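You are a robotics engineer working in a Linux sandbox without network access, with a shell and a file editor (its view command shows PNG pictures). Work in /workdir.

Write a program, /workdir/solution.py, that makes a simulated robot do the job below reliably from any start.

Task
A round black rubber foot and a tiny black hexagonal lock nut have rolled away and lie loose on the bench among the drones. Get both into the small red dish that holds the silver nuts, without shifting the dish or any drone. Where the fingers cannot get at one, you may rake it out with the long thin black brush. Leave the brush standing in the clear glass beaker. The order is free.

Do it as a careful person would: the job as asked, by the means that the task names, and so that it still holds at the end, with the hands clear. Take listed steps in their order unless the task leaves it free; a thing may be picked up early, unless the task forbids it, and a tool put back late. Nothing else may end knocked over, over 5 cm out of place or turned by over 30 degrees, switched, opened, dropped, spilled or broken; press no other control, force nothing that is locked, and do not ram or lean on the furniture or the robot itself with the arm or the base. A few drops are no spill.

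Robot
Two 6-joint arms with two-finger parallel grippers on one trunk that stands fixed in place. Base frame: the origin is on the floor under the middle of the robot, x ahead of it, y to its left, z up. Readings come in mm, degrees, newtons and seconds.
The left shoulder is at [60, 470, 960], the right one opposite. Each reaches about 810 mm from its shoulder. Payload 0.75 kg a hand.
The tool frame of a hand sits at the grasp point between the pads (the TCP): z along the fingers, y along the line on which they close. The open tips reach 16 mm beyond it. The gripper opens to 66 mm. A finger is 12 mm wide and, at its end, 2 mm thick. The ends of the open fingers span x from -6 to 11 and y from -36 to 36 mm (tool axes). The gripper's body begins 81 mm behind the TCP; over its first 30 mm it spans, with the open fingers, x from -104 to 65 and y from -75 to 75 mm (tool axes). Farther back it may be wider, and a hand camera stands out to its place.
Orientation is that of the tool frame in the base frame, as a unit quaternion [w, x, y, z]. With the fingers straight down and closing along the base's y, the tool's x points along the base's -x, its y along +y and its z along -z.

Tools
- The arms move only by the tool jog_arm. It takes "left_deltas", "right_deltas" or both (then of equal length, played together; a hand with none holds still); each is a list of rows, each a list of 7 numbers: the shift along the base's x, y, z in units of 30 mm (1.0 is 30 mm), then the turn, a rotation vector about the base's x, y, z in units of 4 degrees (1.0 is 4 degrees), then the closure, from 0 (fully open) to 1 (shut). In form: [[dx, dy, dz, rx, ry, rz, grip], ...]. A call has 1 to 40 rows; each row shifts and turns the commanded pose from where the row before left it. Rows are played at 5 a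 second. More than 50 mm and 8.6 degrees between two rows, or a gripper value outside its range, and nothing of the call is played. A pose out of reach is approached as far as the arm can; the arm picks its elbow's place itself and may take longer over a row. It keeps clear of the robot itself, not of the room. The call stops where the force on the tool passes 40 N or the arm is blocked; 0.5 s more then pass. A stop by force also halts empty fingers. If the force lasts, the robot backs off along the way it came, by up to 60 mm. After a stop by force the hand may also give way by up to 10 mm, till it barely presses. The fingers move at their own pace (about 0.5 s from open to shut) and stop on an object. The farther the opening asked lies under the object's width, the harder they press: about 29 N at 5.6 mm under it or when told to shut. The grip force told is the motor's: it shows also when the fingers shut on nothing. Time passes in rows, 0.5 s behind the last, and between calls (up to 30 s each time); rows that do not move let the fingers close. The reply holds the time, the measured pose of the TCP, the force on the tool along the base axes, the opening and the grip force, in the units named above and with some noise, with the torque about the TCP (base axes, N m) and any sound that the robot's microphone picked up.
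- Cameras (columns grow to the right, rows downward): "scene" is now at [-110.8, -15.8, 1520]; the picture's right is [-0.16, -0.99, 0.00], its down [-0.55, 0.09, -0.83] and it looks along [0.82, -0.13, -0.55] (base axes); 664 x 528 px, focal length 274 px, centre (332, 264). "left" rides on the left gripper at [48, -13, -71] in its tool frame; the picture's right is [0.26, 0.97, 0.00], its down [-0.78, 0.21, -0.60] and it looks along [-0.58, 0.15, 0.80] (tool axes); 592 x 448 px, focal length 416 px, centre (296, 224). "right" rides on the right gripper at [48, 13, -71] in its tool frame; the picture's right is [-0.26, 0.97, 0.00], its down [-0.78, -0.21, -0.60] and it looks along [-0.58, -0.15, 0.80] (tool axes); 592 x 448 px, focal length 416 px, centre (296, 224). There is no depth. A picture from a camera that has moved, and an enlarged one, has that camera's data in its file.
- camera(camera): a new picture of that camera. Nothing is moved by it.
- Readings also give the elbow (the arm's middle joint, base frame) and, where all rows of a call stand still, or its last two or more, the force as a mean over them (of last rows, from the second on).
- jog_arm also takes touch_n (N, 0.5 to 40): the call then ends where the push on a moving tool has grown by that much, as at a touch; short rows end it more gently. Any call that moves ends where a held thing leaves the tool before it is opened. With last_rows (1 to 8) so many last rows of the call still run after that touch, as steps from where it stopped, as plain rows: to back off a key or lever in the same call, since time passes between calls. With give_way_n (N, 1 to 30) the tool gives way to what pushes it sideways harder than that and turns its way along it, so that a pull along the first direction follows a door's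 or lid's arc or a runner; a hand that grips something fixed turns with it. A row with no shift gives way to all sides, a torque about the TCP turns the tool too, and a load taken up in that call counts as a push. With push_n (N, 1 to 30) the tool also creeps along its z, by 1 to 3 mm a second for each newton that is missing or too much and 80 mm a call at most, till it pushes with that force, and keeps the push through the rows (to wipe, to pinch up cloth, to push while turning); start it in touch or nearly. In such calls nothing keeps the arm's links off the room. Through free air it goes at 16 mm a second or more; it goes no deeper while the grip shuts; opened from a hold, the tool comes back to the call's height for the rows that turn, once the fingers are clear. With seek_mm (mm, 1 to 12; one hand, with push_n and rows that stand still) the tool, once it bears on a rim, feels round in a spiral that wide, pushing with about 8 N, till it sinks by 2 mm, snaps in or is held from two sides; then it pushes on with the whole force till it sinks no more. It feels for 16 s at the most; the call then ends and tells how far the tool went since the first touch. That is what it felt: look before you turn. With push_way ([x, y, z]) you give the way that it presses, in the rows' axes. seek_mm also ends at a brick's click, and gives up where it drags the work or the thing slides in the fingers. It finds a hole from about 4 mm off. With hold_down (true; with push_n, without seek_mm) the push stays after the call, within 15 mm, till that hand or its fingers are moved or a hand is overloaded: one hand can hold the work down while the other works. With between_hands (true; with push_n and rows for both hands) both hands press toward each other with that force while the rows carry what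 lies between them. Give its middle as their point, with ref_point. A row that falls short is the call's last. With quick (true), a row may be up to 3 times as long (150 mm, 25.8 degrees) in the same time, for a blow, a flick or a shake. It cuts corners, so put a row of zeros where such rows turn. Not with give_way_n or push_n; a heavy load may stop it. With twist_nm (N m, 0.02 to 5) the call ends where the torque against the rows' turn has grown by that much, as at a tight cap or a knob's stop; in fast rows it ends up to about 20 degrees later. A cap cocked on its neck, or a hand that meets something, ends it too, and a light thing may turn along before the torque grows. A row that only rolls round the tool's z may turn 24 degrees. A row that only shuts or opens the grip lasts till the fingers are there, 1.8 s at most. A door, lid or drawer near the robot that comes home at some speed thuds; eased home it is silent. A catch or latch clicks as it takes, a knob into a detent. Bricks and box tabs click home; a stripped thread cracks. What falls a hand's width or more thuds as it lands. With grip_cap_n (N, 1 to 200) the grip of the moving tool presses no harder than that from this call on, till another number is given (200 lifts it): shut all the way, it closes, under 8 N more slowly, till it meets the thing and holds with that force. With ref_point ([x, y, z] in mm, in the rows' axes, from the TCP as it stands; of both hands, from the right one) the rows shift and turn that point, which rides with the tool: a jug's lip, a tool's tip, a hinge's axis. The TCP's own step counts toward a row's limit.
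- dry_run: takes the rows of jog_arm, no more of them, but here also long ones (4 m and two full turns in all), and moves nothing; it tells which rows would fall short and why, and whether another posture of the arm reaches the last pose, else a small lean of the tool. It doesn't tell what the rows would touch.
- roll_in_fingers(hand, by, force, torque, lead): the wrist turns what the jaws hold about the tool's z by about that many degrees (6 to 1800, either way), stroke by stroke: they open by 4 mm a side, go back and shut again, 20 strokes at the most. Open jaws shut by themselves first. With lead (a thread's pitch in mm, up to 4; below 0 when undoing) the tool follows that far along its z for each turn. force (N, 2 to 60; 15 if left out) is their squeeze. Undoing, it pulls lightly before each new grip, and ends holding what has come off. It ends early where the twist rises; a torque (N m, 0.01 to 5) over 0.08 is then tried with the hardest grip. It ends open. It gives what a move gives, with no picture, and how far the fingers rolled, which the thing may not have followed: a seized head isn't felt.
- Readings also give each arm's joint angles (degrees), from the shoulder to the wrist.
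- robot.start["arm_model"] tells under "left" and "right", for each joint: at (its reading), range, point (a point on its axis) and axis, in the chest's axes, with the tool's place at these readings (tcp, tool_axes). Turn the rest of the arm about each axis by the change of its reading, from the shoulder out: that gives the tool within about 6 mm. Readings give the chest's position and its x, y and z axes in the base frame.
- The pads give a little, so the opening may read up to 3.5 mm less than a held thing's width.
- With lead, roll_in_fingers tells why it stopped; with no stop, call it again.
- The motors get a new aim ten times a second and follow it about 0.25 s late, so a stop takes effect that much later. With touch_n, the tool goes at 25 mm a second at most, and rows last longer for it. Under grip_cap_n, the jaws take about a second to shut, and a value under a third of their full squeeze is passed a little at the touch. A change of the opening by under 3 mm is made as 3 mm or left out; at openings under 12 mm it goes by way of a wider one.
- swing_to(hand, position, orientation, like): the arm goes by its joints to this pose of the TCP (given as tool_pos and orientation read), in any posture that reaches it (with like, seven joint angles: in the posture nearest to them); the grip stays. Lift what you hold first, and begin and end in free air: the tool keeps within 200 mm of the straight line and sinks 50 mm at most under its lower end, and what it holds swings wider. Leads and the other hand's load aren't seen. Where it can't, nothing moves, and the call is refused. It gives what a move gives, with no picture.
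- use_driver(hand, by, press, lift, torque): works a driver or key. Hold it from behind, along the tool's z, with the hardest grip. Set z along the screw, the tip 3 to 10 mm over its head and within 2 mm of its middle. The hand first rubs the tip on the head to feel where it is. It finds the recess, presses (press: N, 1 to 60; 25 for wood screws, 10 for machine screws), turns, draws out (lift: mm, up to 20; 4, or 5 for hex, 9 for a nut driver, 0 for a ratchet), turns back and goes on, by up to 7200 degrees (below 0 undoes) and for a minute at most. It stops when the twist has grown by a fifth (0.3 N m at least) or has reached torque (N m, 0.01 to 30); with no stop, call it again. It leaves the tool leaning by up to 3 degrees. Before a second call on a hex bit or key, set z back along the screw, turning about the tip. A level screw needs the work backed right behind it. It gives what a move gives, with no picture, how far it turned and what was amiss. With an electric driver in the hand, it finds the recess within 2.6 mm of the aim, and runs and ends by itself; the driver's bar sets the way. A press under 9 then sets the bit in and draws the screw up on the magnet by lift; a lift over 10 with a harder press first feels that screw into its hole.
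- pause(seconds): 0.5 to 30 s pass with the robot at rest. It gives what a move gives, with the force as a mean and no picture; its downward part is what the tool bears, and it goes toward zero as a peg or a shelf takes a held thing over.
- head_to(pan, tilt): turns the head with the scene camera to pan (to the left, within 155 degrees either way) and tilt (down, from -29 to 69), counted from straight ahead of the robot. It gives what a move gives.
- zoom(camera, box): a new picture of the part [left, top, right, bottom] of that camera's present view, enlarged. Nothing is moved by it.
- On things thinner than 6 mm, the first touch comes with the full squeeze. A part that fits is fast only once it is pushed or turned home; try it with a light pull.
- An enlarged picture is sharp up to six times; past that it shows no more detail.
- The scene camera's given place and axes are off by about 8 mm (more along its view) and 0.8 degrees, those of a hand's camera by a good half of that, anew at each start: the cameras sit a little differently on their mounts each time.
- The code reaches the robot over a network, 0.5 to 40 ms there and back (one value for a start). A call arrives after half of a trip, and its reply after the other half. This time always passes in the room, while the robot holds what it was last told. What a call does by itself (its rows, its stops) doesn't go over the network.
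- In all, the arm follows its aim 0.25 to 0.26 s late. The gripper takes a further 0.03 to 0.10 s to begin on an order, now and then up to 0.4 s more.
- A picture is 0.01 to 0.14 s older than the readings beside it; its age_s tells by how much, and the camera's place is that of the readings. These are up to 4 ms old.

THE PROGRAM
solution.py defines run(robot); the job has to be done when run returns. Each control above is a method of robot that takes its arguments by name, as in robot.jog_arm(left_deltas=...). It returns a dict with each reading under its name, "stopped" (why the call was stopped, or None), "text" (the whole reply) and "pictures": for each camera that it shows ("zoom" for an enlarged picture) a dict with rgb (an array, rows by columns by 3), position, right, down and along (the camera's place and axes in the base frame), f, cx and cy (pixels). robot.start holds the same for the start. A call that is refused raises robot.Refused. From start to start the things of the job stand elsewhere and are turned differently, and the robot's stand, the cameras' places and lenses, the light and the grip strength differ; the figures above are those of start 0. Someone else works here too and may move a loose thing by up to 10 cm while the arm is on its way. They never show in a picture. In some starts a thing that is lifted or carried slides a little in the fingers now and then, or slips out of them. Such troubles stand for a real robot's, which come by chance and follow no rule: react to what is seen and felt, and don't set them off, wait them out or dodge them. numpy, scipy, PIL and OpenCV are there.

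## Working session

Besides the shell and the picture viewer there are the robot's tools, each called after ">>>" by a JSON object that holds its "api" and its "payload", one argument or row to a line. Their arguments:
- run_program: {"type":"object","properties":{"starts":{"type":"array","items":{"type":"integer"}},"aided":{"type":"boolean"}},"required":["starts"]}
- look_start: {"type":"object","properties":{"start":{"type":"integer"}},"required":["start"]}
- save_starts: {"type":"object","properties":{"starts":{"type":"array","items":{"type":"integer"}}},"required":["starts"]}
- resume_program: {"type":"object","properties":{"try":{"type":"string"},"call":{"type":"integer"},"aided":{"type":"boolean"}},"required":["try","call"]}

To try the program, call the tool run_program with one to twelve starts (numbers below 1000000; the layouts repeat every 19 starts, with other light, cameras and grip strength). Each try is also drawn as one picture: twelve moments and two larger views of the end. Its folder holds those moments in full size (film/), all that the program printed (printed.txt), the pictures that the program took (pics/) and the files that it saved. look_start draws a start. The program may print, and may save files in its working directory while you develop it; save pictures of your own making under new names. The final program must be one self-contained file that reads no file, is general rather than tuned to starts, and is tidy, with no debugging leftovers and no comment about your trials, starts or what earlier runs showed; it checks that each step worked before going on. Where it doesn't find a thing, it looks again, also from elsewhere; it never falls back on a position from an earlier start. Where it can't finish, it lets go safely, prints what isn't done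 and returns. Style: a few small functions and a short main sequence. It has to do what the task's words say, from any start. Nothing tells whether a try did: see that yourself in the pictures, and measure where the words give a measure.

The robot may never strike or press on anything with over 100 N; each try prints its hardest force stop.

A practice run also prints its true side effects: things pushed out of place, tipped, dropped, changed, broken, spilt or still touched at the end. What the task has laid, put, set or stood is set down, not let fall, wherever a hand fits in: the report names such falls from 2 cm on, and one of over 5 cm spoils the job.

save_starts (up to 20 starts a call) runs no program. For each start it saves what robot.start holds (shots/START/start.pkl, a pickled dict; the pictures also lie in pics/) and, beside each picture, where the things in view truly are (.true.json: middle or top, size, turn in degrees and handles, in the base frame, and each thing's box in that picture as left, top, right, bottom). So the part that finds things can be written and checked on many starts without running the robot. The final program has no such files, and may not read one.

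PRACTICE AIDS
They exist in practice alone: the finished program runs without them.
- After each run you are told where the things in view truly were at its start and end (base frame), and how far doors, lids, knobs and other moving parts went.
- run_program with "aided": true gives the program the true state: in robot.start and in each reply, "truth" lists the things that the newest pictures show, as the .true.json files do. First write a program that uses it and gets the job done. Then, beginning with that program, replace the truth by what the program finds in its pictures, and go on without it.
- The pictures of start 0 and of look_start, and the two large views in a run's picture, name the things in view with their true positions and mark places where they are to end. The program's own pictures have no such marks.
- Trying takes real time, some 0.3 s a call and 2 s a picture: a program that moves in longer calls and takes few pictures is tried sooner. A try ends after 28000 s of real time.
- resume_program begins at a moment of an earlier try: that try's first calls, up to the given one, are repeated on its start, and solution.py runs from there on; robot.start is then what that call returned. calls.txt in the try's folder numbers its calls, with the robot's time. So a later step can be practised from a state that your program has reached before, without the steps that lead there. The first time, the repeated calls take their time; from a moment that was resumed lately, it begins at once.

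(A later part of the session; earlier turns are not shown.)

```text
truly, at the start (base frame, mm): rubber foot middle [360.0, -198.0, 911.0], turned -88.0 degrees; nut dish middle [449.0, -89.0, 911.0], turned -87.0 degrees; lock nut middle [360.0, -313.0, 904.0], turned -70.0 degrees; flux brush middle [347.0, 52.0, 906.0], turned -90.0 degrees; lab beaker middle [544.0, 247.0, 947.0], turned 71.0 degrees; propeller nut middle [391.0, -275.0, 938.0], turned -90.0 degrees; long-range drone motor middle [391.0, -275.0, 920.0], turned to 0.0 degrees (shut 0.0, open 360.0); spare nut middle [430.0, -88.0, 906.0], turned -63.0 degrees; spare nut middle [438.0, -111.0, 906.0], turned -80.0 degrees; spare nut middle [431.0, -62.0, 906.0], turned -68.0 degrees; spare nut middle [464.0, -112.0, 906.0], turned -51.0 degrees; spare nut middle [466.0, -89.0, 906.0], turned -38.0 degrees; spare nut middle [463.0, -66.0, 906.0], turned -71.0 degrees; calibration key middle [605.0, 563.0, 945.0], slid to -0.0 (shut 0.0, open 2.0); propeller middle [531.0, -241.0, 904.0], turned 157.0 degrees; pitch stick middle [653.0, 571.0, 969.0], turned to 0.0 degrees (shut 0.0, open 24.0)
truly, at the end (base frame, mm): rubber foot middle [447.0, -75.0, 913.0], turned -132.0 degrees; nut dish middle [449.0, -89.0, 911.0], turned -87.0 degrees; lock nut middle [453.0, -111.0, 906.0], turned -26.0 degrees; flux brush middle [558.0, 228.0, 972.0], turned 135.0 degrees; lab beaker middle [544.0, 247.0, 947.0], turned 71.0 degrees; cargo drone tracking ball middle [361.0, -609.0, 1109.0], turned 178.0 degrees; cargo drone tracking ball middle [361.0, -593.0, 1076.0], turned 178.0 degrees; screw-on propeller middle [323.0, -525.0, 1000.0], turned -90.0 degrees; cargo drone motor middle [329.0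, -536.0, 987.0], turned to -0.0 degrees (shut 0.0, open 360.0); long-range drone motor middle [361.0, -518.0, 920.0], turned to 0.0 degrees (shut 0.0, open 360.0); propeller nut middle [391.0, -275.0, 938.0], turned -90.0 degrees; long-range drone motor middle [391.0, -275.0, 920.0], turned to 0.0 degrees (shut 0.0, open 360.0); screw-on propeller middle [535.0, -532.0, 1000.0], turned -90.0 degrees; long-range drone middle [484.0, -405.0, 945.0], turned -94.0 degrees; cargo drone motor middle [541.0, -543.0, 987.0], turned to -0.0 degrees (shut 0.0, open 360.0); cargo drone middle [439.0, -678.0, 1000.0], turned 178.0 degrees
truly, parts that move: long-range drone motor turns from 0 (shut) to 360 (open) degrees: 0 at the start, 0 to 0 on the way, 0 at the end; calibration key slides from 0 (shut) to 2 (open) mm: -0 at the start, -0 to -0 on the way, -0 at the end; pitch stick turns from 0 (shut) to 24 (open) degrees: 0 at the start, 0 to 0 on the way, 0 at the end; cargo drone motor turns from 0 (shut) to 360 (open) degrees: -0 at the start, -0 to -0 on the way, -0 at the end; long-range drone motor turns from 0 (shut) to 360 (open) degrees: 0 at the start, 0 to 0 on the way, 0 at the end; long-range drone motor turns from 0 (shut) to 360 (open) degrees: 0 at the start, 0 to 0 on the way, 0 at the end; cargo drone motor turns from 0 (shut) to 360 (open) degrees: -0 at the start, -0 to -0 on the way, -0 at the end; long-range drone motor turns from 0 (shut) to 360 (open) degrees: 0 at the start, 0 to 0 on the way, 0 at the end

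start 81: the program ran to its end; ended at 197 s after 155 calls; force stops 0; side effects: none; picture: runs/036_start81/film.png
truly, at the start (base frame, mm): rubber foot middle [383.0, -51.0, 911.0], turned -35.0 degrees; nut dish middle [494.0, 27.0, 911.0], turned -55.0 degrees; lock nut middle [410.0, -213.0, 904.0], turned -70.0 degrees; flux brush middle [397.0, 152.0, 906.0], turned -90.0 degrees; lab beaker middle [604.0, 274.0, 947.0], turned 91.0 degrees; propeller nut middle [441.0, -175.0, 938.0], turned -90.0 degrees; long-range drone motor middle [441.0, -175.0, 920.0], turned to 0.0 degrees (shut 0.0, open 360.0); spare nut middle [464.0, 41.0, 906.0], turned -36.0 degrees; spare nut middle [478.0, 18.0, 906.0], turned -31.0 degrees; spare nut middle [494.0, 54.0, 906.0], turned -39.0 degrees; spare nut middle [496.0, 3.0, 906.0], turned -48.0 degrees; spare nut middle [508.0, 36.0, 906.0], turned -6.0 degrees; screw-on propeller middle [373.0, -425.0, 1000.0], turned -90.0 degrees; spare nut middle [519.0, 15.0, 906.0], turned -19.0 degrees; cargo drone motor middle [379.0, -436.0, 987.0], turned to -0.0 degrees (shut 0.0, open 360.0); long-range drone middle [534.0, -305.0, 945.0], turned -94.0 degrees
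truly, at the end (base frame, mm): rubber foot middle [483.0, 37.0, 913.0], turned -43.0 degrees; nut dish middle [494.0, 27.0, 911.0], turned -55.0 degrees; lock nut middle [508.0, 21.0, 906.0], turned -13.0 degrees; flux brush middle [604.0, 252.0, 976.0], turned 118.0 degrees; lab beaker middle [604.0, 274.0, 947.0], turned 91.0 degrees; cargo drone tracking ball middle [411.0, -509.0, 1109.0], turned 178.0 degrees; cargo drone tracking ball middle [411.0, -493.0, 1076.0], turned 178.0 degrees; screw-on propeller middle [373.0, -425.0, 1000.0], turned -90.0 degrees; cargo drone motor middle [379.0, -436.0, 987.0], turned to -0.0 degrees (shut 0.0, open 360.0); propeller nut middle [411.0, -418.0, 938.0], turned -90.0 degrees; long-range drone motor middle [411.0, -418.0, 920.0], turned to 0.0 degrees (shut 0.0, open 360.0); cargo drone middle [489.0, -578.0, 1000.0], turned 178.0 degrees; screw-on propeller middle [360.0, -720.0, 1000.0], turned -90.0 degrees; cargo drone motor middle [370.0, -713.0, 987.0], turned to -0.0 degrees (shut 0.0, open 360.0); screw-on propeller middle [585.0, -432.0, 1000.0], turned -90.0 degrees; cargo drone motor middle [591.0, -443.0, 987.0], turned to -0.0 degrees (shut 0.0, open 360.0)
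truly, parts that move: long-range drone motor turns from 0 (shut) to 360 (open) degrees: 0 at the start, 0 to 0 on the way, 0 at the end; cargo drone motor turns from 0 (shut) to 360 (open) degrees: -0 at the start, -0 to -0 on the way, -0 at the end; cargo drone motor turns from 0 (shut) to 360 (open) degrees: -0 at the start, -0 to -0 on the way, -0 at the end; cargo drone motor turns from 0 (shut) to 360 (open) degrees: -0 at the start, -0 to -0 on the way, -0 at the end; long-range drone motor turns from 0 (shut) to 360 (open) degrees: 0 at the start, 0 to 0 on the way, 0 at the end; long-range drone motor turns from 0 (shut) to 360 (open) degrees: 0 at the start, 0 to 0 on the way, 0 at the end; cargo drone motor turns from 0 (shut) to 360 (open) degrees: -0 at the start, -0 to -0 on the way, -0 at the end; long-range drone motor turns from 0 (shut) to 360 (open) degrees: 0 at the start, 0 to 0 on the way, 0 at the end

start 82: the program ran to its end; ended at 201 s after 152 calls; force stops 0; side effects: none; picture: runs/036_start82/film.png
truly, at the start (base frame, mm): rubber foot middle [481.0, -56.0, 911.0], turned 43.0 degrees; nut dish middle [436.0, 61.0, 911.0], turned 11.0 degrees; lock nut middle [360.0, -263.0, 904.0], turned -70.0 degrees; flux brush middle [347.0, 102.0, 906.0], turned -90.0 degrees; lab beaker middle [517.0, 209.0, 947.0], turned 94.0 degrees; propeller nut middle [391.0, -225.0, 938.0], turned -90.0 degrees; long-range drone motor middle [391.0, -225.0, 920.0], turned to 0.0 degrees (shut 0.0, open 360.0); spare nut middle [411.0, 72.0, 906.0], turned 26.0 degrees; spare nut middle [434.0, 78.0, 906.0], turned 60.0 degrees; spare nut middle [457.0, 79.0, 906.0], turned 46.0 degrees; spare nut middle [459.0, 53.0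, 906.0], turned 17.0 degrees; propeller middle [531.0, -191.0, 904.0], turned 157.0 degrees; long-range drone middle [484.0, -355.0, 945.0], turned -94.0 degrees; screw-on propeller middle [323.0, -475.0, 1000.0], turned -90.0 degrees; cargo drone motor middle [329.0, -486.0, 987.0], turned to -0.0 degrees (shut 0.0, open 360.0); propeller nut middle [590.0, -236.0, 938.0], turned -90.0 degrees
truly, at the end (base frame, mm): rubber foot middle [425.0, 57.0, 913.0], turned 60.0 degrees; nut dish middle [436.0, 61.0, 911.0], turned 11.0 degrees; lock nut middle [453.0, 69.0, 906.0], turned 12.0 degrees; flux brush middle [520.0, 188.0, 975.0], turned 119.0 degrees; lab beaker middle [517.0, 209.0, 947.0], turned 93.0 degrees; cargo drone tracking ball middle [361.0, -559.0, 1109.0], turned 178.0 degrees; cargo drone tracking ball middle [361.0, -543.0, 1076.0], turned 178.0 degrees; screw-on propeller middle [323.0, -475.0, 1000.0], turned -90.0 degrees; cargo drone motor middle [329.0, -486.0, 987.0], turned to -0.0 degrees (shut 0.0, open 360.0); propeller nut middle [361.0, -468.0, 938.0], turned -90.0 degrees; long-range drone motor middle [361.0, -468.0, 920.0], turned to 0.0 degrees (shut 0.0, open 360.0); cargo drone middle [439.0, -628.0, 1000.0], turned 178.0 degrees; screw-on propeller middle [535.0, -482.0, 1000.0], turned -90.0 degrees; cargo drone motor middle [541.0, -493.0, 987.0], turned to -0.0 degrees (shut 0.0, open 360.0); propeller nut middle [391.0, -225.0, 938.0], turned -90.0 degrees; long-range drone middle [484.0, -355.0, 945.0], turned -94.0 degrees
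truly, parts that move: long-range drone motor turns from 0 (shut) to 360 (open) degrees: 0 at the start, 0 to 0 on the way, 0 at the end; cargo drone motor turns from 0 (shut) to 360 (open) degrees: -0 at the start, -0 to -0 on the way, -0 at the end; cargo drone motor turns from 0 (shut) to 360 (open) degrees: -0 at the start, -0 to -0 on the way, -0 at the end; long-range drone motor turns from 0 (shut) to 360 (open) degrees: 0 at the start, 0 to 0 on the way, 0 at the end; cargo drone motor turns from 0 (shut) to 360 (open) degrees: -0 at the start, -0 to -0 on the way, -0 at the end; long-range drone motor turns from 0 (shut) to 360 (open) degrees: 0 at the start, 0 to 0 on the way, 0 at the end; long-range drone motor turns from 0 (shut) to 360 (open) degrees: 0 at the start, 0 to 0 on the way, 0 at the end; long-range drone motor turns from 0 (shut) to 360 (open) degrees: 0 at the start, 0 to 0 on the way, 0 at the end

start 83: the program ran to its end; ended at 184 s after 147 calls; force stops 0; side effects: none; picture: runs/036_start83/film.png
truly, at the start (base frame, mm): rubber foot middle [377.0, -143.0, 911.0], turned 45.0 degrees; nut dish middle [516.0, -59.0, 911.0], turned 107.0 degrees; lock nut middle [410.0, -313.0, 904.0], turned -70.0 degrees; flux brush middle [397.0, 52.0, 906.0], turned -90.0 degrees; lab beaker middle [606.0, 271.0, 947.0], turned 144.0 degrees; propeller nut middle [441.0, -275.0, 938.0], turned -90.0 degrees; long-range drone motor middle [441.0, -275.0, 920.0], turned to 0.0 degrees (shut 0.0, open 360.0); spare nut middle [499.0, -63.0, 906.0], turned 156.0 degrees; spare nut middle [508.0, -85.0, 906.0], turned 122.0 degrees; spare nut middle [496.0, -40.0, 906.0], turned 142.0 degrees; spare nut middle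 [522.0, -35.0, 906.0], turned 113.0 degrees; spare nut middle [540.0, -81.0, 906.0], turned 126.0 degrees; spare nut middle [534.0, -55.0, 906.0], turned 130.0 degrees; propeller middle [582.0, -241.0, 904.0], turned 157.0 degrees
truly, at the end (base frame, mm): rubber foot middle [523.0, -71.0, 913.0], turned 11.0 degrees; nut dish middle [516.0, -59.0, 911.0], turned 107.0 degrees; lock nut middle [511.0, -34.0, 906.0], turned -39.0 degrees; flux brush middle [611.0, 253.0, 977.0], turned 137.0 degrees; lab beaker middle [606.0, 271.0, 947.0], turned 144.0 degrees; cargo drone tracking ball middle [412.0, -609.0, 1109.0], turned 178.0 degrees; cargo drone tracking ball middle [411.0, -593.0, 1076.0], turned 178.0 degrees; screw-on propeller middle [373.0, -525.0, 1000.0], turned -90.0 degrees; cargo drone motor middle [379.0, -536.0, 987.0], turned to -0.0 degrees (shut 0.0, open 360.0); propeller nut middle [412.0, -518.0, 938.0], turned -90.0 degrees; long-range drone motor middle [412.0, -518.0, 920.0], turned to 0.0 degrees (shut 0.0, open 360.0); propeller nut middle [441.0, -275.0, 938.0], turned -90.0 degrees; long-range drone motor middle [441.0, -275.0, 920.0], turned to 0.0 degrees (shut 0.0, open 360.0); long-range drone middle [535.0, -405.0, 945.0], turned -94.0 degrees; screw-on propeller middle [585.0, -532.0, 1000.0], turned -90.0 degrees; cargo drone middle [489.0, -678.0, 1000.0], turned 178.0 degrees
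truly, parts that move: long-range drone motor turns from 0 (shut) to 360 (open) degrees: 0 at the start, 0 to 0 on the way, 0 at the end; cargo drone motor turns from 0 (shut) to 360 (open) degrees: -0 at the start, -0 to -0 on the way, -0 at the end; long-range drone motor turns from 0 (shut) to 360 (open) degrees: 0 at the start, 0 to 0 on the way, 0 at the end; long-range drone motor turns from 0 (shut) to 360 (open) degrees: 0 at the start, 0 to 0 on the way, 0 at the end; cargo drone motor turns from 0 (shut) to 360 (open) degrees: -0 at the start, -0 to -0 on the way, -0 at the end; cargo drone motor turns from 0 (shut) to 360 (open) degrees: -0 at the start, -0 to -0 on the way, -0 at the end; long-range drone motor turns from 0 (shut) to 360 (open) degrees: 0 at the start, 0 to 0 on the way, 0 at the end; scout drone motor turns from 0 (shut) to 360 (open) degrees: -0 at the start, -0 to -0 on the way, -0 at the end

start 84: the program ran to its end; ended at 185 s after 148 calls; force stops 0; side effects: none; picture: runs/036_start84/film.png
truly, at the start (base frame, mm): rubber foot middle [462.0, -156.0, 911.0], turned -162.0 degrees; nut dish middle [506.0, -3.0, 911.0], turned 67.0 degrees; lock nut middle [410.0, -263.0, 904.0], turned -70.0 degrees; flux brush middle [397.0, 102.0, 906.0], turned -90.0 degrees; lab beaker middle [480.0, 129.0, 947.0], turned 84.0 degrees; propeller nut middle [441.0, -225.0, 938.0], turned -90.0 degrees; long-range drone motor middle [441.0, -225.0, 920.0], turned to 0.0 degrees (shut 0.0, open 360.0); screw-on propeller middle [373.0, -475.0, 1000.0], turned -90.0 degrees; cargo drone motor middle [379.0, -486.0, 987.0], turned to -0.0 degrees (shut 0.0, open 360.0); spare nut middle [503.0, 25.0, 906.0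], turned 102.0 degrees; long-range drone middle [535.0, -355.0, 945.0], turned -94.0 degrees; spare nut middle [526.0, 12.0, 906.0], turned 73.0 degrees; long-range drone motor middle [412.0, -468.0, 920.0], turned to 0.0 degrees (shut 0.0, open 360.0); propeller middle [582.0, -191.0, 904.0], turned 157.0 degrees; propeller nut middle [640.0, -236.0, 938.0], turned -90.0 degrees; long-range drone motor middle [640.0, -236.0, 920.0], turned to 0.0 degrees (shut 0.0, open 360.0)
truly, at the end (base frame, mm): rubber foot middle [506.0, -16.0, 913.0], turned -152.0 degrees; nut dish middle [506.0, -3.0, 911.0], turned 67.0 degrees; lock nut middle [514.0, 13.0, 906.0], turned 17.0 degrees; flux brush middle [479.0, 111.0, 977.0], turned 122.0 degrees; lab beaker middle [480.0, 129.0, 947.0], turned 83.0 degrees; cargo drone tracking ball middle [412.0, -559.0, 1109.0], turned 178.0 degrees; cargo drone tracking ball middle [411.0, -543.0, 1076.0], turned 178.0 degrees; screw-on propeller middle [373.0, -475.0, 1000.0], turned -90.0 degrees; cargo drone motor middle [379.0, -486.0, 987.0], turned to -0.0 degrees (shut 0.0, open 360.0); propeller nut middle [412.0, -468.0, 938.0], turned -90.0 degrees; long-range drone motor middle [412.0, -468.0, 920.0], turned to 0.0 degrees (shut 0.0, open 360.0); cargo drone middle [489.0, -628.0, 1000.0], turned 178.0 degrees; propeller nut middle [441.0, -225.0, 938.0], turned -90.0 degrees; screw-on propeller middle [585.0, -482.0, 1000.0], turned -90.0 degrees; long-range drone motor middle [441.0, -225.0, 920.0], turned to 0.0 degrees (shut 0.0, open 360.0); cargo drone motor middle [591.0, -493.0, 987.0], turned to -0.0 degrees (shut 0.0, open 360.0)
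truly, parts that move: long-range drone motor turns from 0 (shut) to 360 (open) degrees: 0 at the start, 0 to 0 on the way, 0 at the end; cargo drone motor turns from 0 (shut) to 360 (open) degrees: -0 at the start, -0 to -0 on the way, -0 at the end; long-range drone motor turns from 0 (shut) to 360 (open) degrees: 0 at the start, 0 to 0 on the way, 0 at the end; long-range drone motor turns from 0 (shut) to 360 (open) degrees: 0 at the start, 0 to 0 on the way, 0 at the end; cargo drone motor turns from 0 (shut) to 360 (open) degrees: -0 at the start, -0 to -0 on the way, -0 at the end; cargo drone motor turns from 0 (shut) to 360 (open) degrees: -0 at the start, -0 to -0 on the way, -0 at the end; cargo drone motor turns from 0 (shut) to 360 (open) degrees: -0 at the start, -0 to -0 on the way, -0 at the end; box clasp turns from 0 (shut) to 120 (open) degrees: 0 at the start, 0 to 0 on the way, 0 at the end

start 85: the program ran to its end; ended at 196 s after 153 calls; force stops 0; side effects: none; picture: runs/036_start85/film.png
truly, at the start (base frame, mm): rubber foot middle [402.0, -163.0, 911.0], turned -112.0 degrees; nut dish middle [505.0, 6.0, 911.0], turned -29.0 degrees; lock nut middle [410.0, -263.0, 904.0], turned -70.0 degrees; flux brush middle [397.0, 102.0, 906.0], turned -90.0 degrees; lab beaker middle [578.0, 279.0, 947.0], turned -65.0 degrees; cargo drone tracking ball middle [412.0, -559.0, 1109.0], turned 178.0 degrees; cargo drone tracking ball middle [411.0, -543.0, 1076.0], turned 178.0 degrees; screw-on propeller middle [373.0, -475.0, 1000.0], turned -90.0 degrees; cargo drone motor middle [379.0, -486.0, 987.0], turned to -0.0 degrees (shut 0.0, open 360.0); propeller nut middle [412.0, -468.0, 938.0], turned -90.0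 degrees; long-range drone motor middle [412.0, -468.0, 920.0], turned to 0.0 degrees (shut 0.0, open 360.0); cargo drone middle [489.0, -628.0, 1000.0], turned 178.0 degrees; screw-on propeller middle [585.0, -482.0, 1000.0], turned -90.0 degrees; cargo drone motor middle [591.0, -493.0, 987.0], turned to -0.0 degrees (shut 0.0, open 360.0); screw-on propeller middle [360.0, -770.0, 1000.0], turned -90.0 degrees; cargo drone motor middle [370.0, -763.0, 987.0], turned to -0.0 degrees (shut 0.0, open 360.0)
truly, at the end (base frame, mm): rubber foot middle [494.0, 12.0, 913.0], turned -87.0 degrees; nut dish middle [505.0, 6.0, 911.0], turned -29.0 degrees; lock nut middle [521.0, -5.0, 906.0], turned 1.0 degrees; flux brush middle [580.0, 254.0, 976.0], turned 122.0 degrees; lab beaker middle [580.0, 280.0, 947.0], turned -68.0 degrees; cargo drone tracking ball middle [411.0, -543.0, 1076.0], turned 178.0 degrees; screw-on propeller middle [373.0, -475.0, 1000.0], turned -90.0 degrees; cargo drone motor middle [379.0, -486.0, 987.0], turned to -0.0 degrees (shut 0.0, open 360.0); propeller nut middle [412.0, -468.0, 938.0], turned -90.0 degrees; long-range drone motor middle [412.0, -468.0, 920.0], turned to 0.0 degrees (shut 0.0, open 360.0); cargo drone middle [489.0, -628.0, 1000.0], turned 178.0 degrees; propeller nut middle [441.0, -225.0, 938.0], turned -90.0 degrees; screw-on propeller middle [585.0, -482.0, 1000.0], turned -90.0 degrees; cargo drone motor middle [591.0, -493.0, 987.0], turned to -0.0 degrees (shut 0.0, open 360.0); long-range drone motor middle [441.0, -225.0, 920.0], turned to 0.0 degrees (shut 0.0, open 360.0); long-range drone middle [535.0, -355.0, 945.0], turned -94.0 degrees
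truly, parts that move: cargo drone motor turns from 0 (shut) to 360 (open) degrees: -0 at the start, -0 to -0 on the way, -0 at the end; long-range drone motor turns from 0 (shut) to 360 (open) degrees: 0 at the start, 0 to 0 on the way, 0 at the end; cargo drone motor turns from 0 (shut) to 360 (open) degrees: -0 at the start, -0 to -0 on the way, -0 at the end; cargo drone motor turns from 0 (shut) to 360 (open) degrees: -0 at the start, -0 to -0 on the way, -0 at the end; long-range drone motor turns from 0 (shut) to 360 (open) degrees: 0 at the start, 0 to 0 on the way, 0 at the end; long-range drone motor turns from 0 (shut) to 360 (open) degrees: 0 at the start, 0 to 0 on the way, 0 at the end; cargo drone motor turns from 0 (shut) to 360 (open) degrees: -0 at the start, -0 to -0 on the way, -0 at the end; long-range drone motor turns from 0 (shut) to 360 (open) degrees: 0 at the start, 0 to 0 on the way, 0 at the end

start 86: the program ran to its end; ended at 180 s after 144 calls; force stops 0; side effects: none; picture: runs/036_start86/film.png
truly, at the start (base frame, mm): rubber foot middle [411.0, -87.0, 911.0], turned -20.0 degrees; nut dish middle [519.0, -6.0, 911.0], turned 76.0 degrees; lock nut middle [410.0, -263.0, 904.0], turned -70.0 degrees; flux brush middle [397.0, 102.0, 906.0], turned -90.0 degrees; lab beaker middle [549.0, 253.0, 947.0], turned 16.0 degrees; propeller nut middle [441.0, -225.0, 938.0], turned -90.0 degrees; long-range drone motor middle [441.0, -225.0, 920.0], turned to 0.0 degrees (shut 0.0, open 360.0); spare nut middle [528.0, -38.0, 906.0], turned 95.0 degrees; screw-on propeller middle [373.0, -475.0, 1000.0], turned -90.0 degrees; cargo drone motor middle [379.0, -486.0, 987.0], turned to -0.0 degrees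 (shut 0.0, open 360.0); long-range drone middle [534.0, -355.0, 945.0], turned -94.0 degrees; propeller middle [581.0, -191.0, 904.0], turned 157.0 degrees; calibration key middle [655.0, 613.0, 945.0], slid to -0.0 (shut 0.0, open 2.0); long-range drone motor middle [411.0, -468.0, 920.0], turned to 0.0 degrees (shut 0.0, open 360.0)
truly, at the end (base frame, mm): rubber foot middle [518.0, -18.0, 913.0], turned -27.0 degrees; nut dish middle [519.0, -6.0, 911.0], turned 76.0 degrees; lock nut middle [525.0, 7.0, 906.0], turned 11.0 degrees; flux brush middle [568.0, 237.0, 971.0], turned 139.0 degrees; lab beaker middle [549.0, 253.0, 947.0], turned 16.0 degrees; cargo drone tracking ball middle [411.0, -559.0, 1109.0], turned 178.0 degrees; cargo drone tracking ball middle [411.0, -543.0, 1076.0], turned 178.0 degrees; screw-on propeller middle [373.0, -475.0, 1000.0], turned -90.0 degrees; cargo drone motor middle [379.0, -486.0, 987.0], turned to -0.0 degrees (shut 0.0, open 360.0); propeller nut middle [411.0, -468.0, 938.0], turned -90.0 degrees; long-range drone motor middle [411.0, -468.0, 920.0], turned to 0.0 degrees (shut 0.0, open 360.0); cargo drone middle [489.0, -628.0, 1000.0], turned 178.0 degrees; propeller nut middle [441.0, -225.0, 938.0], turned -90.0 degrees; screw-on propeller middle [585.0, -482.0, 1000.0], turned -90.0 degrees; cargo drone motor middle [591.0, -493.0, 987.0], turned to -0.0 degrees (shut 0.0, open 360.0); long-range drone motor middle [441.0, -225.0, 920.0], turned to 0.0 degrees (shut 0.0, open 360.0)
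truly, parts that move: long-range drone motor turns from 0 (shut) to 360 (open) degrees: 0 at the start, 0 to 0 on the way, 0 at the end; cargo drone motor turns from 0 (shut) to 360 (open) degrees: -0 at the start, -0 to -0 on the way, -0 at the end; calibration key slides from 0 (shut) to 2 (open) mm: -0 at the start, -0 to -0 on the way, -0 at the end; long-range drone motor turns from 0 (shut) to 360 (open) degrees: 0 at the start, 0 to 0 on the way, 0 at the end; cargo drone motor turns from 0 (shut) to 360 (open) degrees: -0 at the start, -0 to -0 on the way, -0 at the end; cargo drone motor turns from 0 (shut) to 360 (open) degrees: -0 at the start, -0 to -0 on the way, -0 at the end; cargo drone motor turns from 0 (shut) to 360 (open) degrees: -0 at the start, -0 to -0 on the way, -0 at the end; long-range drone motor turns from 0 (shut) to 360 (open) degrees: 0 at the start, 0 to 0 on the way, 0 at the end

start 87: the program ran to its end; ended at 204 s after 167 calls; force stops 0; side effects: none; picture: runs/036_start87/film.png
truly, at the start (base frame, mm): rubber foot middle [487.0, -222.0, 911.0], turned 115.0 degrees; nut dish middle [558.0, -79.0, 911.0], turned 19.0 degrees; lock nut middle [460.0, -313.0, 904.0], turned -70.0 degrees; flux brush middle [447.0, 52.0, 906.0], turned -90.0 degrees; lab beaker middle [614.0, 229.0, 947.0], turned -164.0 degrees; propeller nut middle [491.0, -275.0, 938.0], turned -90.0 degrees; long-range drone motor middle [491.0, -275.0, 920.0], turned to 0.0 degrees (shut 0.0, open 360.0); spare nut middle [537.0, -104.0, 906.0], turned 38.0 degrees; spare nut middle [563.0, -97.0, 906.0], turned 43.0 degrees; screw-on propeller middle [423.0, -525.0, 1000.0], turned -90.0 degrees; spare nut middle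 [582.0, -84.0, 906.0], turned 26.0 degrees; cargo drone motor middle [429.0, -536.0, 987.0], turned to -0.0 degrees (shut 0.0, open 360.0); long-range drone middle [585.0, -405.0, 945.0], turned -94.0 degrees; propeller middle [632.0, -241.0, 904.0], turned 157.0 degrees
truly, at the end (base frame, mm): rubber foot middle [551.0, -85.0, 913.0], turned 72.0 degrees; nut dish middle [558.0, -79.0, 911.0], turned 19.0 degrees; lock nut middle [575.0, -68.0, 906.0], turned -85.0 degrees; flux brush middle [616.0, 205.0, 972.0], turned 111.0 degrees; lab beaker middle [614.0, 229.0, 947.0], turned -164.0 degrees; cargo drone tracking ball middle [462.0, -609.0, 1109.0], turned 178.0 degrees; cargo drone tracking ball middle [461.0, -593.0, 1076.0], turned 178.0 degrees; screw-on propeller middle [423.0, -525.0, 1000.0], turned -90.0 degrees; cargo drone motor middle [429.0, -536.0, 987.0], turned to -0.0 degrees (shut 0.0, open 360.0); propeller nut middle [462.0, -518.0, 938.0], turned -90.0 degrees; long-range drone motor middle [462.0, -518.0, 920.0], turned to 0.0 degrees (shut 0.0, open 360.0); propeller nut middle [491.0, -275.0, 938.0], turned -90.0 degrees; long-range drone motor middle [491.0, -275.0, 920.0], turned to 0.0 degrees (shut 0.0, open 360.0); long-range drone middle [585.0, -405.0, 945.0], turned -94.0 degrees; cargo drone middle [539.0, -678.0, 1000.0], turned 178.0 degrees
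truly, parts that move: long-range drone motor turns from 0 (shut) to 360 (open) degrees: 0 at the start, 0 to 0 on the way, 0 at the end; cargo drone motor turns from 0 (shut) to 360 (open) degrees: -0 at the start, -0 to -0 on the way, -0 at the end; long-range drone motor turns from 0 (shut) to 360 (open) degrees: 0 at the start, 0 to 0 on the way, 0 at the end; long-range drone motor turns from 0 (shut) to 360 (open) degrees: 0 at the start, 0 to 0 on the way, 0 at the end; long-range drone motor turns from 0 (shut) to 360 (open) degrees: 0 at the start, 0 to 0 on the way, 0 at the end; training drone motor turns from 0 (shut) to 360 (open) degrees: -0 at the start, -0 to -0 on the way, -0 at the end; scout drone motor turns from 0 (shut) to 360 (open) degrees: -0 at the start, -0 to -0 on the way, -0 at the end; scout drone motor turns from 0 (shut) to 360 (open) degrees: -0 at the start, -0 to -0 on the way, -0 at the end

start 88: the program ran to its end; ended at 181 s after 145 calls; force stops 0; side effects: none; picture: runs/036_start88/film.png
truly, at the start (base frame, mm): rubber foot middle [335.0, -207.0, 911.0], turned 145.0 degrees; nut dish middle [444.0, -12.0, 911.0], turned -164.0 degrees; lock nut middle [360.0, -313.0, 904.0], turned -70.0 degrees; flux brush middle [347.0, 52.0, 906.0], turned -90.0 degrees; lab beaker middle [442.0, 179.0, 947.0], turned -58.0 degrees; propeller nut middle [391.0, -275.0, 938.0], turned -90.0 degrees; long-range drone motor middle [391.0, -275.0, 920.0], turned to 0.0 degrees (shut 0.0, open 360.0); spare nut middle [425.0, -32.0, 906.0], turned -128.0 degrees; spare nut middle [448.0, -29.0, 906.0], turned -115.0 degrees; spare nut middle [420.0, -6.0, 906.0], turned -157.0 degrees; spare nut middle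 [440.0, 6.0, 906.0], turned -140.0 degrees; propeller middle [532.0, -241.0, 904.0], turned 157.0 degrees; spare nut middle [467.0, 12.0, 906.0], turned -145.0 degrees; long-range drone middle [485.0, -405.0, 945.0], turned -94.0 degrees; propeller nut middle [590.0, -286.0, 938.0], turned -90.0 degrees; calibration key middle [605.0, 563.0, 945.0], slid to -0.0 (shut 0.0, open 2.0)
truly, at the end (base frame, mm): rubber foot middle [452.0, -2.0, 913.0], turned 150.0 degrees; nut dish middle [444.0, -12.0, 911.0], turned -164.0 degrees; lock nut middle [433.0, 1.0, 906.0], turned -56.0 degrees; flux brush middle [452.0, 156.0, 971.0], turned 113.0 degrees; lab beaker middle [442.0, 179.0, 947.0], turned -59.0 degrees; cargo drone tracking ball middle [362.0, -609.0, 1109.0], turned 178.0 degrees; cargo drone tracking ball middle [361.0, -593.0, 1076.0], turned 178.0 degrees; screw-on propeller middle [323.0, -525.0, 1000.0], turned -90.0 degrees; cargo drone motor middle [329.0, -536.0, 987.0], turned to -0.0 degrees (shut 0.0, open 360.0); propeller nut middle [362.0, -518.0, 938.0], turned -90.0 degrees; long-range drone motor middle [362.0, -518.0, 920.0], turned to 0.0 degrees (shut 0.0, open 360.0); propeller nut middle [391.0, -275.0, 938.0], turned -90.0 degrees; long-range drone motor middle [391.0, -275.0, 920.0], turned to 0.0 degrees (shut 0.0, open 360.0); screw-on propeller middle [535.0, -532.0, 1000.0], turned -90.0 degrees; long-range drone middle [485.0, -405.0, 945.0], turned -94.0 degrees; cargo drone motor middle [541.0, -543.0, 987.0], turned to -0.0 degrees (shut 0.0, open 360.0)
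truly, parts that move: long-range drone motor turns from 0 (shut) to 360 (open) degrees: 0 at the start, 0 to 0 on the way, 0 at the end; calibration key slides from 0 (shut) to 2 (open) mm: -0 at the start, -0 to -0 on the way, -0 at the end; cargo drone motor turns from 0 (shut) to 360 (open) degrees: -0 at the start, -0 to -0 on the way, -0 at the end; long-range drone motor turns from 0 (shut) to 360 (open) degrees: 0 at the start, 0 to 0 on the way, 0 at the end; long-range drone motor turns from 0 (shut) to 360 (open) degrees: 0 at the start, 0 to 0 on the way, 0 at the end; cargo drone motor turns from 0 (shut) to 360 (open) degrees: -0 at the start, -0 to -0 on the way, -0 at the end; long-range drone motor turns from 0 (shut) to 360 (open) degrees: 0 at the start, 0 to 0 on the way, 0 at the end; cargo drone motor turns from 0 (shut) to 360 (open) degrees: -0 at the start, -0 to -0 on the way, -0 at the end
```

```bash
cd /workdir; grep -vE "mount" runs/036_start70/dev.txt | cut -c1-200; echo; grep -E "Trouble|left|bench|contents|done|locate" runs/036_start79/dev.txt | cut -c1-200
```

```text
[10 7] contents s(1,18) s(-1,-17) s(-21,12) s(-25,-14) s(21,-16) s(27,16)
[10 7] bench scene beaker [493. 390. 995.] dish (([445.2,  32.9]), 322) sights [[[350.0, -215.0]], [[317.0, -108.0]], [[327.0, 193.0]]] placed []
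[10 7] plan lock nut 16.7 right tilt 0 swing -90 elbow 105
[13 13] locate lock nut [ 6.4 -5.4  0. ] ('true', [360.0, -213.0, 904.0], 0, ([-3.3, -7.6, -4. ]))
[13 13] track [-0.1  0.4  0. ] 79
[15 17] track [2.2 1.7 0. ] 70
[26 29] touch 900.1 [0.4, 0.9, 8.6] 
[27 29] track [1.1 0.9 0. ] 74
[33 35] track [0.3 0.3 0. ] 70
[33 35] centred 900.1 [ 0.9 -0.6  0.7]
[36 45] lifted lock nut 9.9 base [ 2.2  0.  15.8] shift [ 9.9 -2.1  0.1]
[36 45] spot [-13.  -3.   0.] -6.5 right tilt 30 swing 0 elbow 62
[38 51] dish [ 5.7 -0.7 -5.5] twist [-1.2  0.9 -2.1] seen 206 ('true', [460.0, 38.0, 911.0], 0, ([  0.7,  -8. , -16.4]))
[40 53] dish [ 1.6 -3.  -1.3] twist [-1.1  1.4 -2.1] seen 221 ('true', [460.0, 38.0, 911.0], 0, ([  1.5,  -7.7, -15.8]))
[46 60] letting go lock nut 7.5 ('err', ([ 0.5, -1.8]), 'z', 905.0, 'tilt', 34, 'dish', [460.0, 38.0])
[48 63] left lock nut ('err', ([-1.7, -7.1]), 'z', 902.0, 'tilt', 0, 'dish', [460.0, 38.0])
[56 70] contents l(-12,-10) s(1,18) s(-1,-17) s(21,-16) s(-21,12) s(-25,-14) s(27,16)
[56 70] bench scene beaker [493. 390. 995.] dish (([445.1,  32.9]), 322) sights [[], [[317.0, -108.0]], [[327.0, 193.0]]] placed ['l']
[56 70] plan rubber foot 10.0 left tilt 30 swing 0 elbow 62
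[59 76] locate rubber foot [ 3.1 17.7  0. ] ('true', [326.0, -104.0, 911.0], 0, ([ -6.2,  13.9, -11. ]))
[59 76] track [-0.  0.  0.] 93
Trouble: the rubber foot is no longer before the fingers
[69 88] contents l(-11,-10) s(1,18) s(21,-16) s(-21,12) s(-1,-17) s(-25,-14) s(27,16)
[69 88] bench scene beaker [493. 390. 995.] dish (([445.1,  32.9]), 322) sights [[], [[344.0, -201.0]], [[327.0, 193.0]]] placed ['l']
[69 88] plan rubber foot 22.2 right tilt 30 swing -40 elbow 122
[72 94] locate rubber foot [  8.5 -10.7   0. ] ('true', [352.0, -198.0, 911.0], 0, ([  0.2, -13.9, -11. ]))
[72 94] track [0.1 0.  0. ] 89
[74 97] track [2.  4.5 0. ] 77
[86 110] touch 899.6 [-4.5, -3.7, 6.7] 
[87 110] track [-8.   2.5  0. ] 86
[94 118] track [ 1. -1.  0.] 81
[94 118] centred 899.6 [ 1.6 -1.5  0.6]
Trouble: stopped in row 2 (right hand): the held thing left the tool; the commanded pose is now the measured one
[105 131] contents l(-11,-10) s(21,-16) s(1,18) s(-21,12) s(-1,-17) s(-25,-14) s(27,16)
[105 131] bench scene beaker [493. 390. 995.] dish (([445.1,  32.9]), 320) sights [[], [], [[327.0, 193.0]]] placed ['l']
[108 135] contents l(-11,-8) s(-21,12) s(28,16) s(1,18) s(-1,-18) s(22,-16) s(-25,-15)
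[108 135] bench right beaker [493. 390. 995.] dish (([445.1,  32.9]), 320) sights [[], [], [[327.0, 193.0]]] placed ['l']
[111 138] contents l(-13,-8) s(27,16) s(1,18) s(-1,-18) s(21,-16) s(-22,11) s(-25,-15)
[111 138] bench right beaker [493. 390. 995.] dish (([445.1,  32.9]), 320) sights [[], [], [[327.0, 193.0]]] placed ['l']
[114 141] contents l(-12,-6) s(1,17) s(22,-17) s(28,15) s(-1,-19) s(-21,11) s(-24,-15)
[114 141] bench right beaker [493. 390. 995.] dish (([445.1,  32.9]), 320) sights [[], [], [[327.0, 193.0]]] placed ['l']
[116 144] bench right beaker [493. 390. 995.] dish (([445.1,  32.9]), 320) sights [[], [], [[327.0, 193.0]]] placed ['l']
[118 147] bench right beaker [493. 390. 995.] dish (([445.1,  32.9]), 320) sights [[], [], [[327.0, 193.0]]] placed ['l']
[120 150] bench right beaker [493. 390. 995.] dish (([445.1,  32.9]), 320) sights [[], [], [[327.0, 193.0]]] placed ['l']
[122 153] bench right beaker [493. 390. 995.] dish (([445.1,  32.9]), 320) sights [[], [], [[327.0, 193.0]]] placed ['l']
[124 155] bench right beaker [493. 390. 995.] dish (([445.1,  32.9]), 320) sights [[], [], [[327.0, 193.0]]] placed ['l']
[126 158] bench right beaker [493. 390. 995.] dish (([445.1,  32.9]), 320) sights [[], [], [[327.0, 193.0]]] placed ['l']
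[131 166] contents l(-13,-15) l(-20,-16) s(21,-17) s(0,18) s(-22,11) s(27,16) s(-1,-18)
[131 166] bench left beaker [493. 390. 995.] dish (([445.1,  32.9]), 320) sights [[], [], [[327.0, 193.0]]] placed ['l']
[134 168] contents l(-13,-11) l(-18,-14) s(21,-15) s(28,17) s(0,19) s(-22,13) s(-1,-17) s(-26,-14)
[134 168] bench left beaker [493. 390. 995.] dish (([445.1,  32.9]), 320) sights [[], [[602.0, -313.0]], [[327.0, 193.0]]] placed ['l']
[136 174] plan rubber foot 31.0 right tilt 25 swing 60 elbow 64
Trouble: the rubber foot is not where it was seen
[147 186] contents l(-11,-10) s(1,18) s(21,-16) s(-21,12) s(-1,-17) s(-25,-14) s(27,16)
[147 186] bench scene beaker [493. 390. 995.] dish (([445.2,  32.9]), 320) sights [[], [], [[328.0, 192.0]]] placed ['l']
[147 186] plan brush 1.0 left tilt 30 swing -45 elbow 122 inward -30
[150 192] locate brush [ 3.4 -1.9  0. ] ('true', [347.0, 152.0, 906.0], 90, ([-16. ,  38.5,  -6. ]))
[150 192] track [0. 0. 0.] 0.6
[152 195] track [11.1 -2.4  0. ] 1.2
[159 203] touch 905.7 [-2.7, 2.8, 3.6] 
[163 208] centred 905.7 [ 1.  -0.1 -0.1]
[165 213] lifted brush 5.8 base [21.9 -0.   7.1] shift [13.   2.4  5.7]
[168 220] end [ 496.8  387.3 1021.2] expected [ 493.4  389.9 1018.9] ('brush-beaker', ([ -9., -25., 163.]), [1027.0, 1193.0], 'tilt', 87, 'beaker', [512.0, 404.0, 947.0], 0)
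[181 234] touch 1007.8 [-1.6, -1.1, 3.0] ('brush-beaker', ([-16., -22.,  39.]), [903.0, 1068.0], 'tilt', 87, 'beaker', [512.0, 404.0, 947.0], 0)
[182 236] letting go brush 5.8 ('brush-beaker', ([  3., -28.,  37.]), [903.0, 1066.0], 'tilt', 87, 'beaker', [512.0, 404.0, 947.0], 0)
[184 240] released ('brush-beaker', ([ 12., -22.,  24.]), [894.0, 1048.0], 'tilt', 59, 'beaker', [512.0, 404.0, 947.0], 0)
[192 248] contents l(-11,-10) s(1,18) s(21,-16) s(-22,12) s(-1,-17) s(-25,-14) s(27,16)
[192 248] bench scene beaker [493. 390. 995.] dish (([445.2,  32.9]), 322) sights [[], [], []] placed ['b', 'l']
[195 252] contents l(-11,-8) s(28,16) s(1,18) s(-1,-17) s(22,-16) s(-24,-14) s(-22,11)
[195 252] bench right beaker [493. 390. 995.] dish (([445.2,  32.9]), 322) sights [[], [], []] placed ['b', 'l']
[198 254] contents l(-12,-8) s(-1,-18) s(28,16) s(1,17) s(-22,11) s(21,-17) s(-25,-15)
[198 254] bench right beaker [493. 390. 995.] dish (([445.2,  32.9]), 322) sights [[], [], []] placed ['b', 'l']
[201 258] contents l(-13,-8) s(-1,-18) s(22,-17) s(28,16) s(1,17) s(-22,10) s(-24,-15)
[201 258] bench right beaker [493. 390. 995.] dish (([445.2,  32.9]), 322) sights [[], [], []] placed ['b', 'l']
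[203 261] bench right beaker [493. 390. 995.] dish (([445.2,  32.9]), 322) sights [[], [], []] placed ['b', 'l']
[205 264] bench right beaker [493. 390. 995.] dish (([445.2,  32.9]), 322) sights [[], [], []] placed ['b', 'l']
[207 266] bench right beaker [493. 390. 995.] dish (([445.2,  32.9]), 322) sights [[], [], []] placed ['b', 'l']
[209 269] bench right beaker [493. 390. 995.] dish (([445.2,  32.9]), 322) sights [[], [], []] placed ['b', 'l']
[211 272] bench right beaker [493. 390. 995.] dish (([445.2,  32.9]), 322) sights [[], [], []] placed ['b', 'l']
[213 275] bench right beaker [493. 390. 995.] dish (([445.2,  32.9]), 322) sights [[], [], []] placed ['b', 'l']
[218 282] contents l(-15,-15) s(28,17) s(1,19) s(-2,-17) s(21,-16) s(-21,12) s(-25,-14) s(-15,-8)
[218 282] bench left beaker [493. 390. 995.] dish (([445.2,  32.9]), 322) sights [[], [], []] placed ['b', 'l']
[221 285] contents l(-10,-13) l(-17,-15) s(21,-16) s(-22,12) s(28,16) s(0,19) s(1,-19) s(-26,-14)
[221 285] bench left beaker [493. 390. 995.] dish (([445.2,  32.9]), 322) sights [[], [], []] placed ['b', 'l']
[224 288] contents l(-16,-14) l(-10,-10) s(21,-15) s(-22,13) s(28,17) s(1,20) s(-25,-13) s(2,-20)
[224 288] bench left beaker [493. 390. 995.] dish (([445.2,  32.9]), 322) sights [[], [], []] placed ['b', 'l']
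[226 291] bench left beaker [493. 390. 995.] dish (([445.2,  32.9]), 322) sights [[], [], []] placed ['b', 'l']
[228 293] bench left beaker [493. 390. 995.] dish (([445.2,  32.9]), 322) sights [[], [], []] placed ['b', 'l']
[230 296] bench left beaker [493. 390. 995.] dish (([445.2,  32.9]), 322) sights [[], [], [[605.0, 412.0]]] placed ['b', 'l']
[233 298] contents l(-12,-14) l(-19,-15) s(28,17) s(1,19) s(21,-16) s(-21,12) s(-1,-17)
[233 298] bench left beaker [493. 390. 995.] dish (([445.2,  32.9]), 322) sights [[], [], [[605.0, 412.0]]] placed ['b', 'l']
[235 301] bench left beaker [493. 390. 995.] dish (([445.2,  32.9]), 322) sights [[], [], [[605.0, 412.0]]] placed ['b', 'l']
[237 304] bench left beaker [493. 390. 995.] dish (([445.2,  32.9]), 322) sights [[], [], [[605.0, 412.0]]] placed ['b', 'l']
Trouble: the rubber foot or its goal is nowhere in sight
[244 308] contents l(-11,-10) s(21,-16) s(1,18) s(-21,12) s(-1,-17) s(-25,-14) s(27,16)
[244 308] bench scene beaker [493. 390. 995.] dish (([445.1,  32.9]), 322) sights [[], [], []] placed ['b', 'l']
[247 312] contents l(-12,-6) s(21,-17) s(1,18) s(-1,-18) s(-25,-15) s(-22,11) s(28,16)
[247 312] bench right beaker [493. 390. 995.] dish (([445.1,  32.9]), 322) sights [[], [], []] placed ['b', 'l']
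[250 315] contents l(-12,-8) s(1,18) s(-1,-18) s(21,-17) s(-22,11) s(28,16) s(-25,-15)
[250 315] bench right beaker [493. 390. 995.] dish (([445.1,  32.9]), 322) sights [[], [], []] placed ['b', 'l']
[252 318] bench right beaker [493. 390. 995.] dish (([445.1,  32.9]), 322) sights [[], [], []] placed ['b', 'l']
[254 321] bench right beaker [493. 390. 995.] dish (([445.1,  32.9]), 322) sights [[], [], []] placed ['b', 'l']
[256 324] bench right beaker [493. 390. 995.] dish (([445.1,  32.9]), 322) sights [[], [], []] placed ['b', 'l']
[258 327] bench right beaker [493. 390. 995.] dish (([445.1,  32.9]), 322) sights [[], [], []] placed ['b', 'l']
[260 330] bench right beaker [493. 390. 995.] dish (([445.1,  32.9]), 322) sights [[], [], []] placed ['b', 'l']
[262 332] bench right beaker [493. 390. 995.] dish (([445.1,  32.9]), 322) sights [[], [], []] placed ['b', 'l']
[264 335] bench right beaker [493. 390. 995.] dish (([445.1,  32.9]), 322) sights [[], [], []] placed ['b', 'l']
[269 343] contents l(-12,-14) l(-19,-14) s(27,17) s(1,19) s(-21,12) s(21,-16) s(1,-18)
[269 343] bench left beaker [493. 390. 995.] dish (([445.1,  32.9]), 322) sights [[], [], []] placed ['b', 'l']
[272 345] contents l(-13,-13) l(-11,-8) l(-21,-12) s(-22,13) s(28,17) s(1,19) s(21,-15) s(-1,-17)
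[272 345] bench left beaker [493. 390. 995.] dish (([445.1,  32.9]), 322) sights [[], [[603.0, -313.0]], []] placed ['b', 'l']
[274 351] plan rubber foot 33.5 right tilt 25 swing 50 elbow 69
Trouble: the rubber foot is not where it was seen
[285 363] contents l(-12,-10) s(1,18) s(-1,-17) s(21,-16) s(-22,12) s(-25,-14) s(27,16)
[285 363] bench scene beaker [493. 390. 995.] dish (([445.2,  32.9]), 322) sights [[], [], []] placed ['b', 'l']
[288 367] contents l(-12,-8) s(-21,12) s(28,16) s(1,18) s(-1,-18) s(22,-16) s(-25,-15)
[288 367] bench right beaker [493. 390. 995.] dish (([445.2,  32.9]), 322) sights [[], [], []] placed ['b', 'l']
[291 369] contents l(-12,-8) s(-1,-18) s(1,18) s(-21,11) s(28,16) s(22,-16) s(-25,-15)
[291 369] bench right beaker [493. 390. 995.] dish (([445.2,  32.9]), 322) sights [[], [], []] placed ['b', 'l']
[294 372] contents l(-14,-8) s(28,16) s(-1,-18) s(22,-17) s(1,17) s(-22,10) s(-25,-16)
[294 372] bench right beaker [493. 390. 995.] dish (([445.2,  32.9]), 322) sights [[], [], []] placed ['b', 'l']
[296 375] bench right beaker [493. 390. 995.] dish (([445.2,  32.9]), 322) sights [[], [], []] placed ['b', 'l']
[298 378] bench right beaker [493. 390. 995.] dish (([445.2,  32.9]), 322) sights [[], [], []] placed ['b', 'l']
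[300 380] bench right beaker [493. 390. 995.] dish (([445.2,  32.9]), 322) sights [[], [], []] placed ['b', 'l']
[302 383] bench right beaker [493. 390. 995.] dish (([445.2,  32.9]), 322) sights [[], [], []] placed ['b', 'l']
[304 385] bench right beaker [493. 390. 995.] dish (([445.2,  32.9]), 322) sights [[], [], []] placed ['b', 'l']
[306 388] bench right beaker [493. 390. 995.] dish (([445.2,  32.9]), 322) sights [[], [], []] placed ['b', 'l']
[311 395] contents l(-12,-14) l(-17,-14) s(-21,12) s(27,17) s(1,19) s(21,-16) s(1,-18) s(-25,-14)
[311 395] bench left beaker [493. 390. 995.] dish (([445.2,  32.9]), 322) sights [[], [], []] placed ['b', 'l']
[314 398] contents l(-15,-14) l(-11,-8) s(22,-15) s(28,17) s(1,19) s(-22,13) s(-1,-17) s(-25,-14)
[314 398] bench left beaker [493. 390. 995.] dish (([445.2,  32.9]), 322) sights [[], [], []] placed ['b', 'l']
[316 401] bench left beaker [493. 390. 995.] dish (([445.2,  32.9]), 322) sights [[], [], []] placed ['b', 'l']
[318 403] bench left beaker [493. 390. 995.] dish (([445.2,  32.9]), 322) sights [[], [], []] placed ['b', 'l']
[320 406] bench left beaker [493. 390. 995.] dish (([445.2,  32.9]), 322) sights [[], [], []] placed ['b', 'l']
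[322 408] bench left beaker [493. 390. 995.] dish (([445.2,  32.9]), 322) sights [[], [], []] placed ['b', 'l']
[325 410] contents l(-17,-15) s(-1,-17) s(27,17) s(-22,13) s(1,19) s(22,-16) s(-25,-14) s(-15,-8)
[325 410] bench left beaker [493. 390. 995.] dish (([445.2,  32.9]), 322) sights [[], [], []] placed ['b', 'l']
[327 413] bench left beaker [493. 390. 995.] dish (([445.2,  32.9]), 322) sights [[], [], []] placed ['b', 'l']
[329 416] bench left beaker [493. 390. 995.] dish (([445.2,  32.9]), 322) sights [[], [], []] placed ['b', 'l']
Trouble: the rubber foot or its goal is nowhere in sight
[336 420] contents l(-11,-10) s(1,18) s(21,-16) s(-22,12) s(-1,-17) s(-25,-14) s(27,16)
[336 420] bench scene beaker [493. 390. 995.] dish (([445.2,  32.9]), 320) sights [[], [], []] placed ['b', 'l']
Not done: rubber foot

[10 7] contents s(22,-16) s(1,18) s(28,16) s(-1,-17) s(-22,11) s(-25,-15)
[10 7] bench scene beaker [426. 392. 995.] dish (([444.7,  67.3]), 284) sights [[[360.0, -214.0]], [[318.0, 2.0]], [[335.0, 197.0]]] placed []
[13 15] locate lock nut [-2.1 10.6  0. ] ('true', [360.0, -213.0, 904.0], 0, ([-1.7,  9.3, -4. ]))
Trouble: the lock nut is no longer before the fingers
[23 26] contents s(22,-16) s(28,16) s(-1,-18) s(-22,11) s(1,18) s(-25,-15)
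[23 26] bench scene beaker [426. 392. 995.] dish (([444.6,  67.3]), 284) sights [[[319.0, -247.0]], [[318.0, 2.0]], [[335.0, 197.0]]] placed []
[26 32] locate lock nut [-3.6  8.3  0. ] ('true', [318.0, -245.0, 904.0], 0, ([-2.7,  6.2, -4. ]))
[57 73] left lock nut ('err', ([ 7.8, -6.3]), 'z', 901.0, 'tilt', 98, 'dish', [449.0, 69.0])
[65 80] contents l(-7,-9) s(1,18) s(-22,11) s(28,16) s(21,-16) s(-1,-19) s(-25,-15)
[65 80] bench scene beaker [426. 392. 995.] dish (([444.6,  67.4]), 281) sights [[], [[318.0, 2.0]], [[335.0, 196.0]]] placed ['l']
[65 80] plan rubber foot 2.8 left tilt 5 swing 0 elbow 66
[68 86] locate rubber foot [ 9.8 10.   0. ] ('true', [320.0, 4.0, 911.0], 0, ([  8.1,   7.8, -11. ]))
[90 114] spot [11.  1.  0.] -5.7 left tilt 5 swing -15 elbow 57
[101 127] left rubber foot ('err', ([-2.5, -3.7]), 'z', 902.0, 'tilt', 0, 'dish', [449.0, 69.0])
[109 133] contents r(8,-4) s(28,16) s(-22,11) s(1,18) s(22,-16) s(-24,-15)
[109 133] bench scene beaker [427. 392. 995.] dish (([444.7,  67.3]), 281) sights [[], [], [[335.0, 197.0]]] placed ['l', 'r']
[109 133] plan brush 1.0 left tilt 30 swing -45 elbow 121 inward -32
[112 139] locate brush [ 7.  15.9  0. ] ('true', [347.0, 152.0, 906.0], 90, ([-5.3, 60.4, -6. ]))
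[158 200] contents r(7,-4) s(1,18) s(-22,11) s(28,16) s(22,-16) s(-25,-15)
[158 200] bench scene beaker [427. 392. 995.] dish (([444.6,  67.3]), 281) sights [[], [], []] placed ['b', 'l', 'r']
All done.
```

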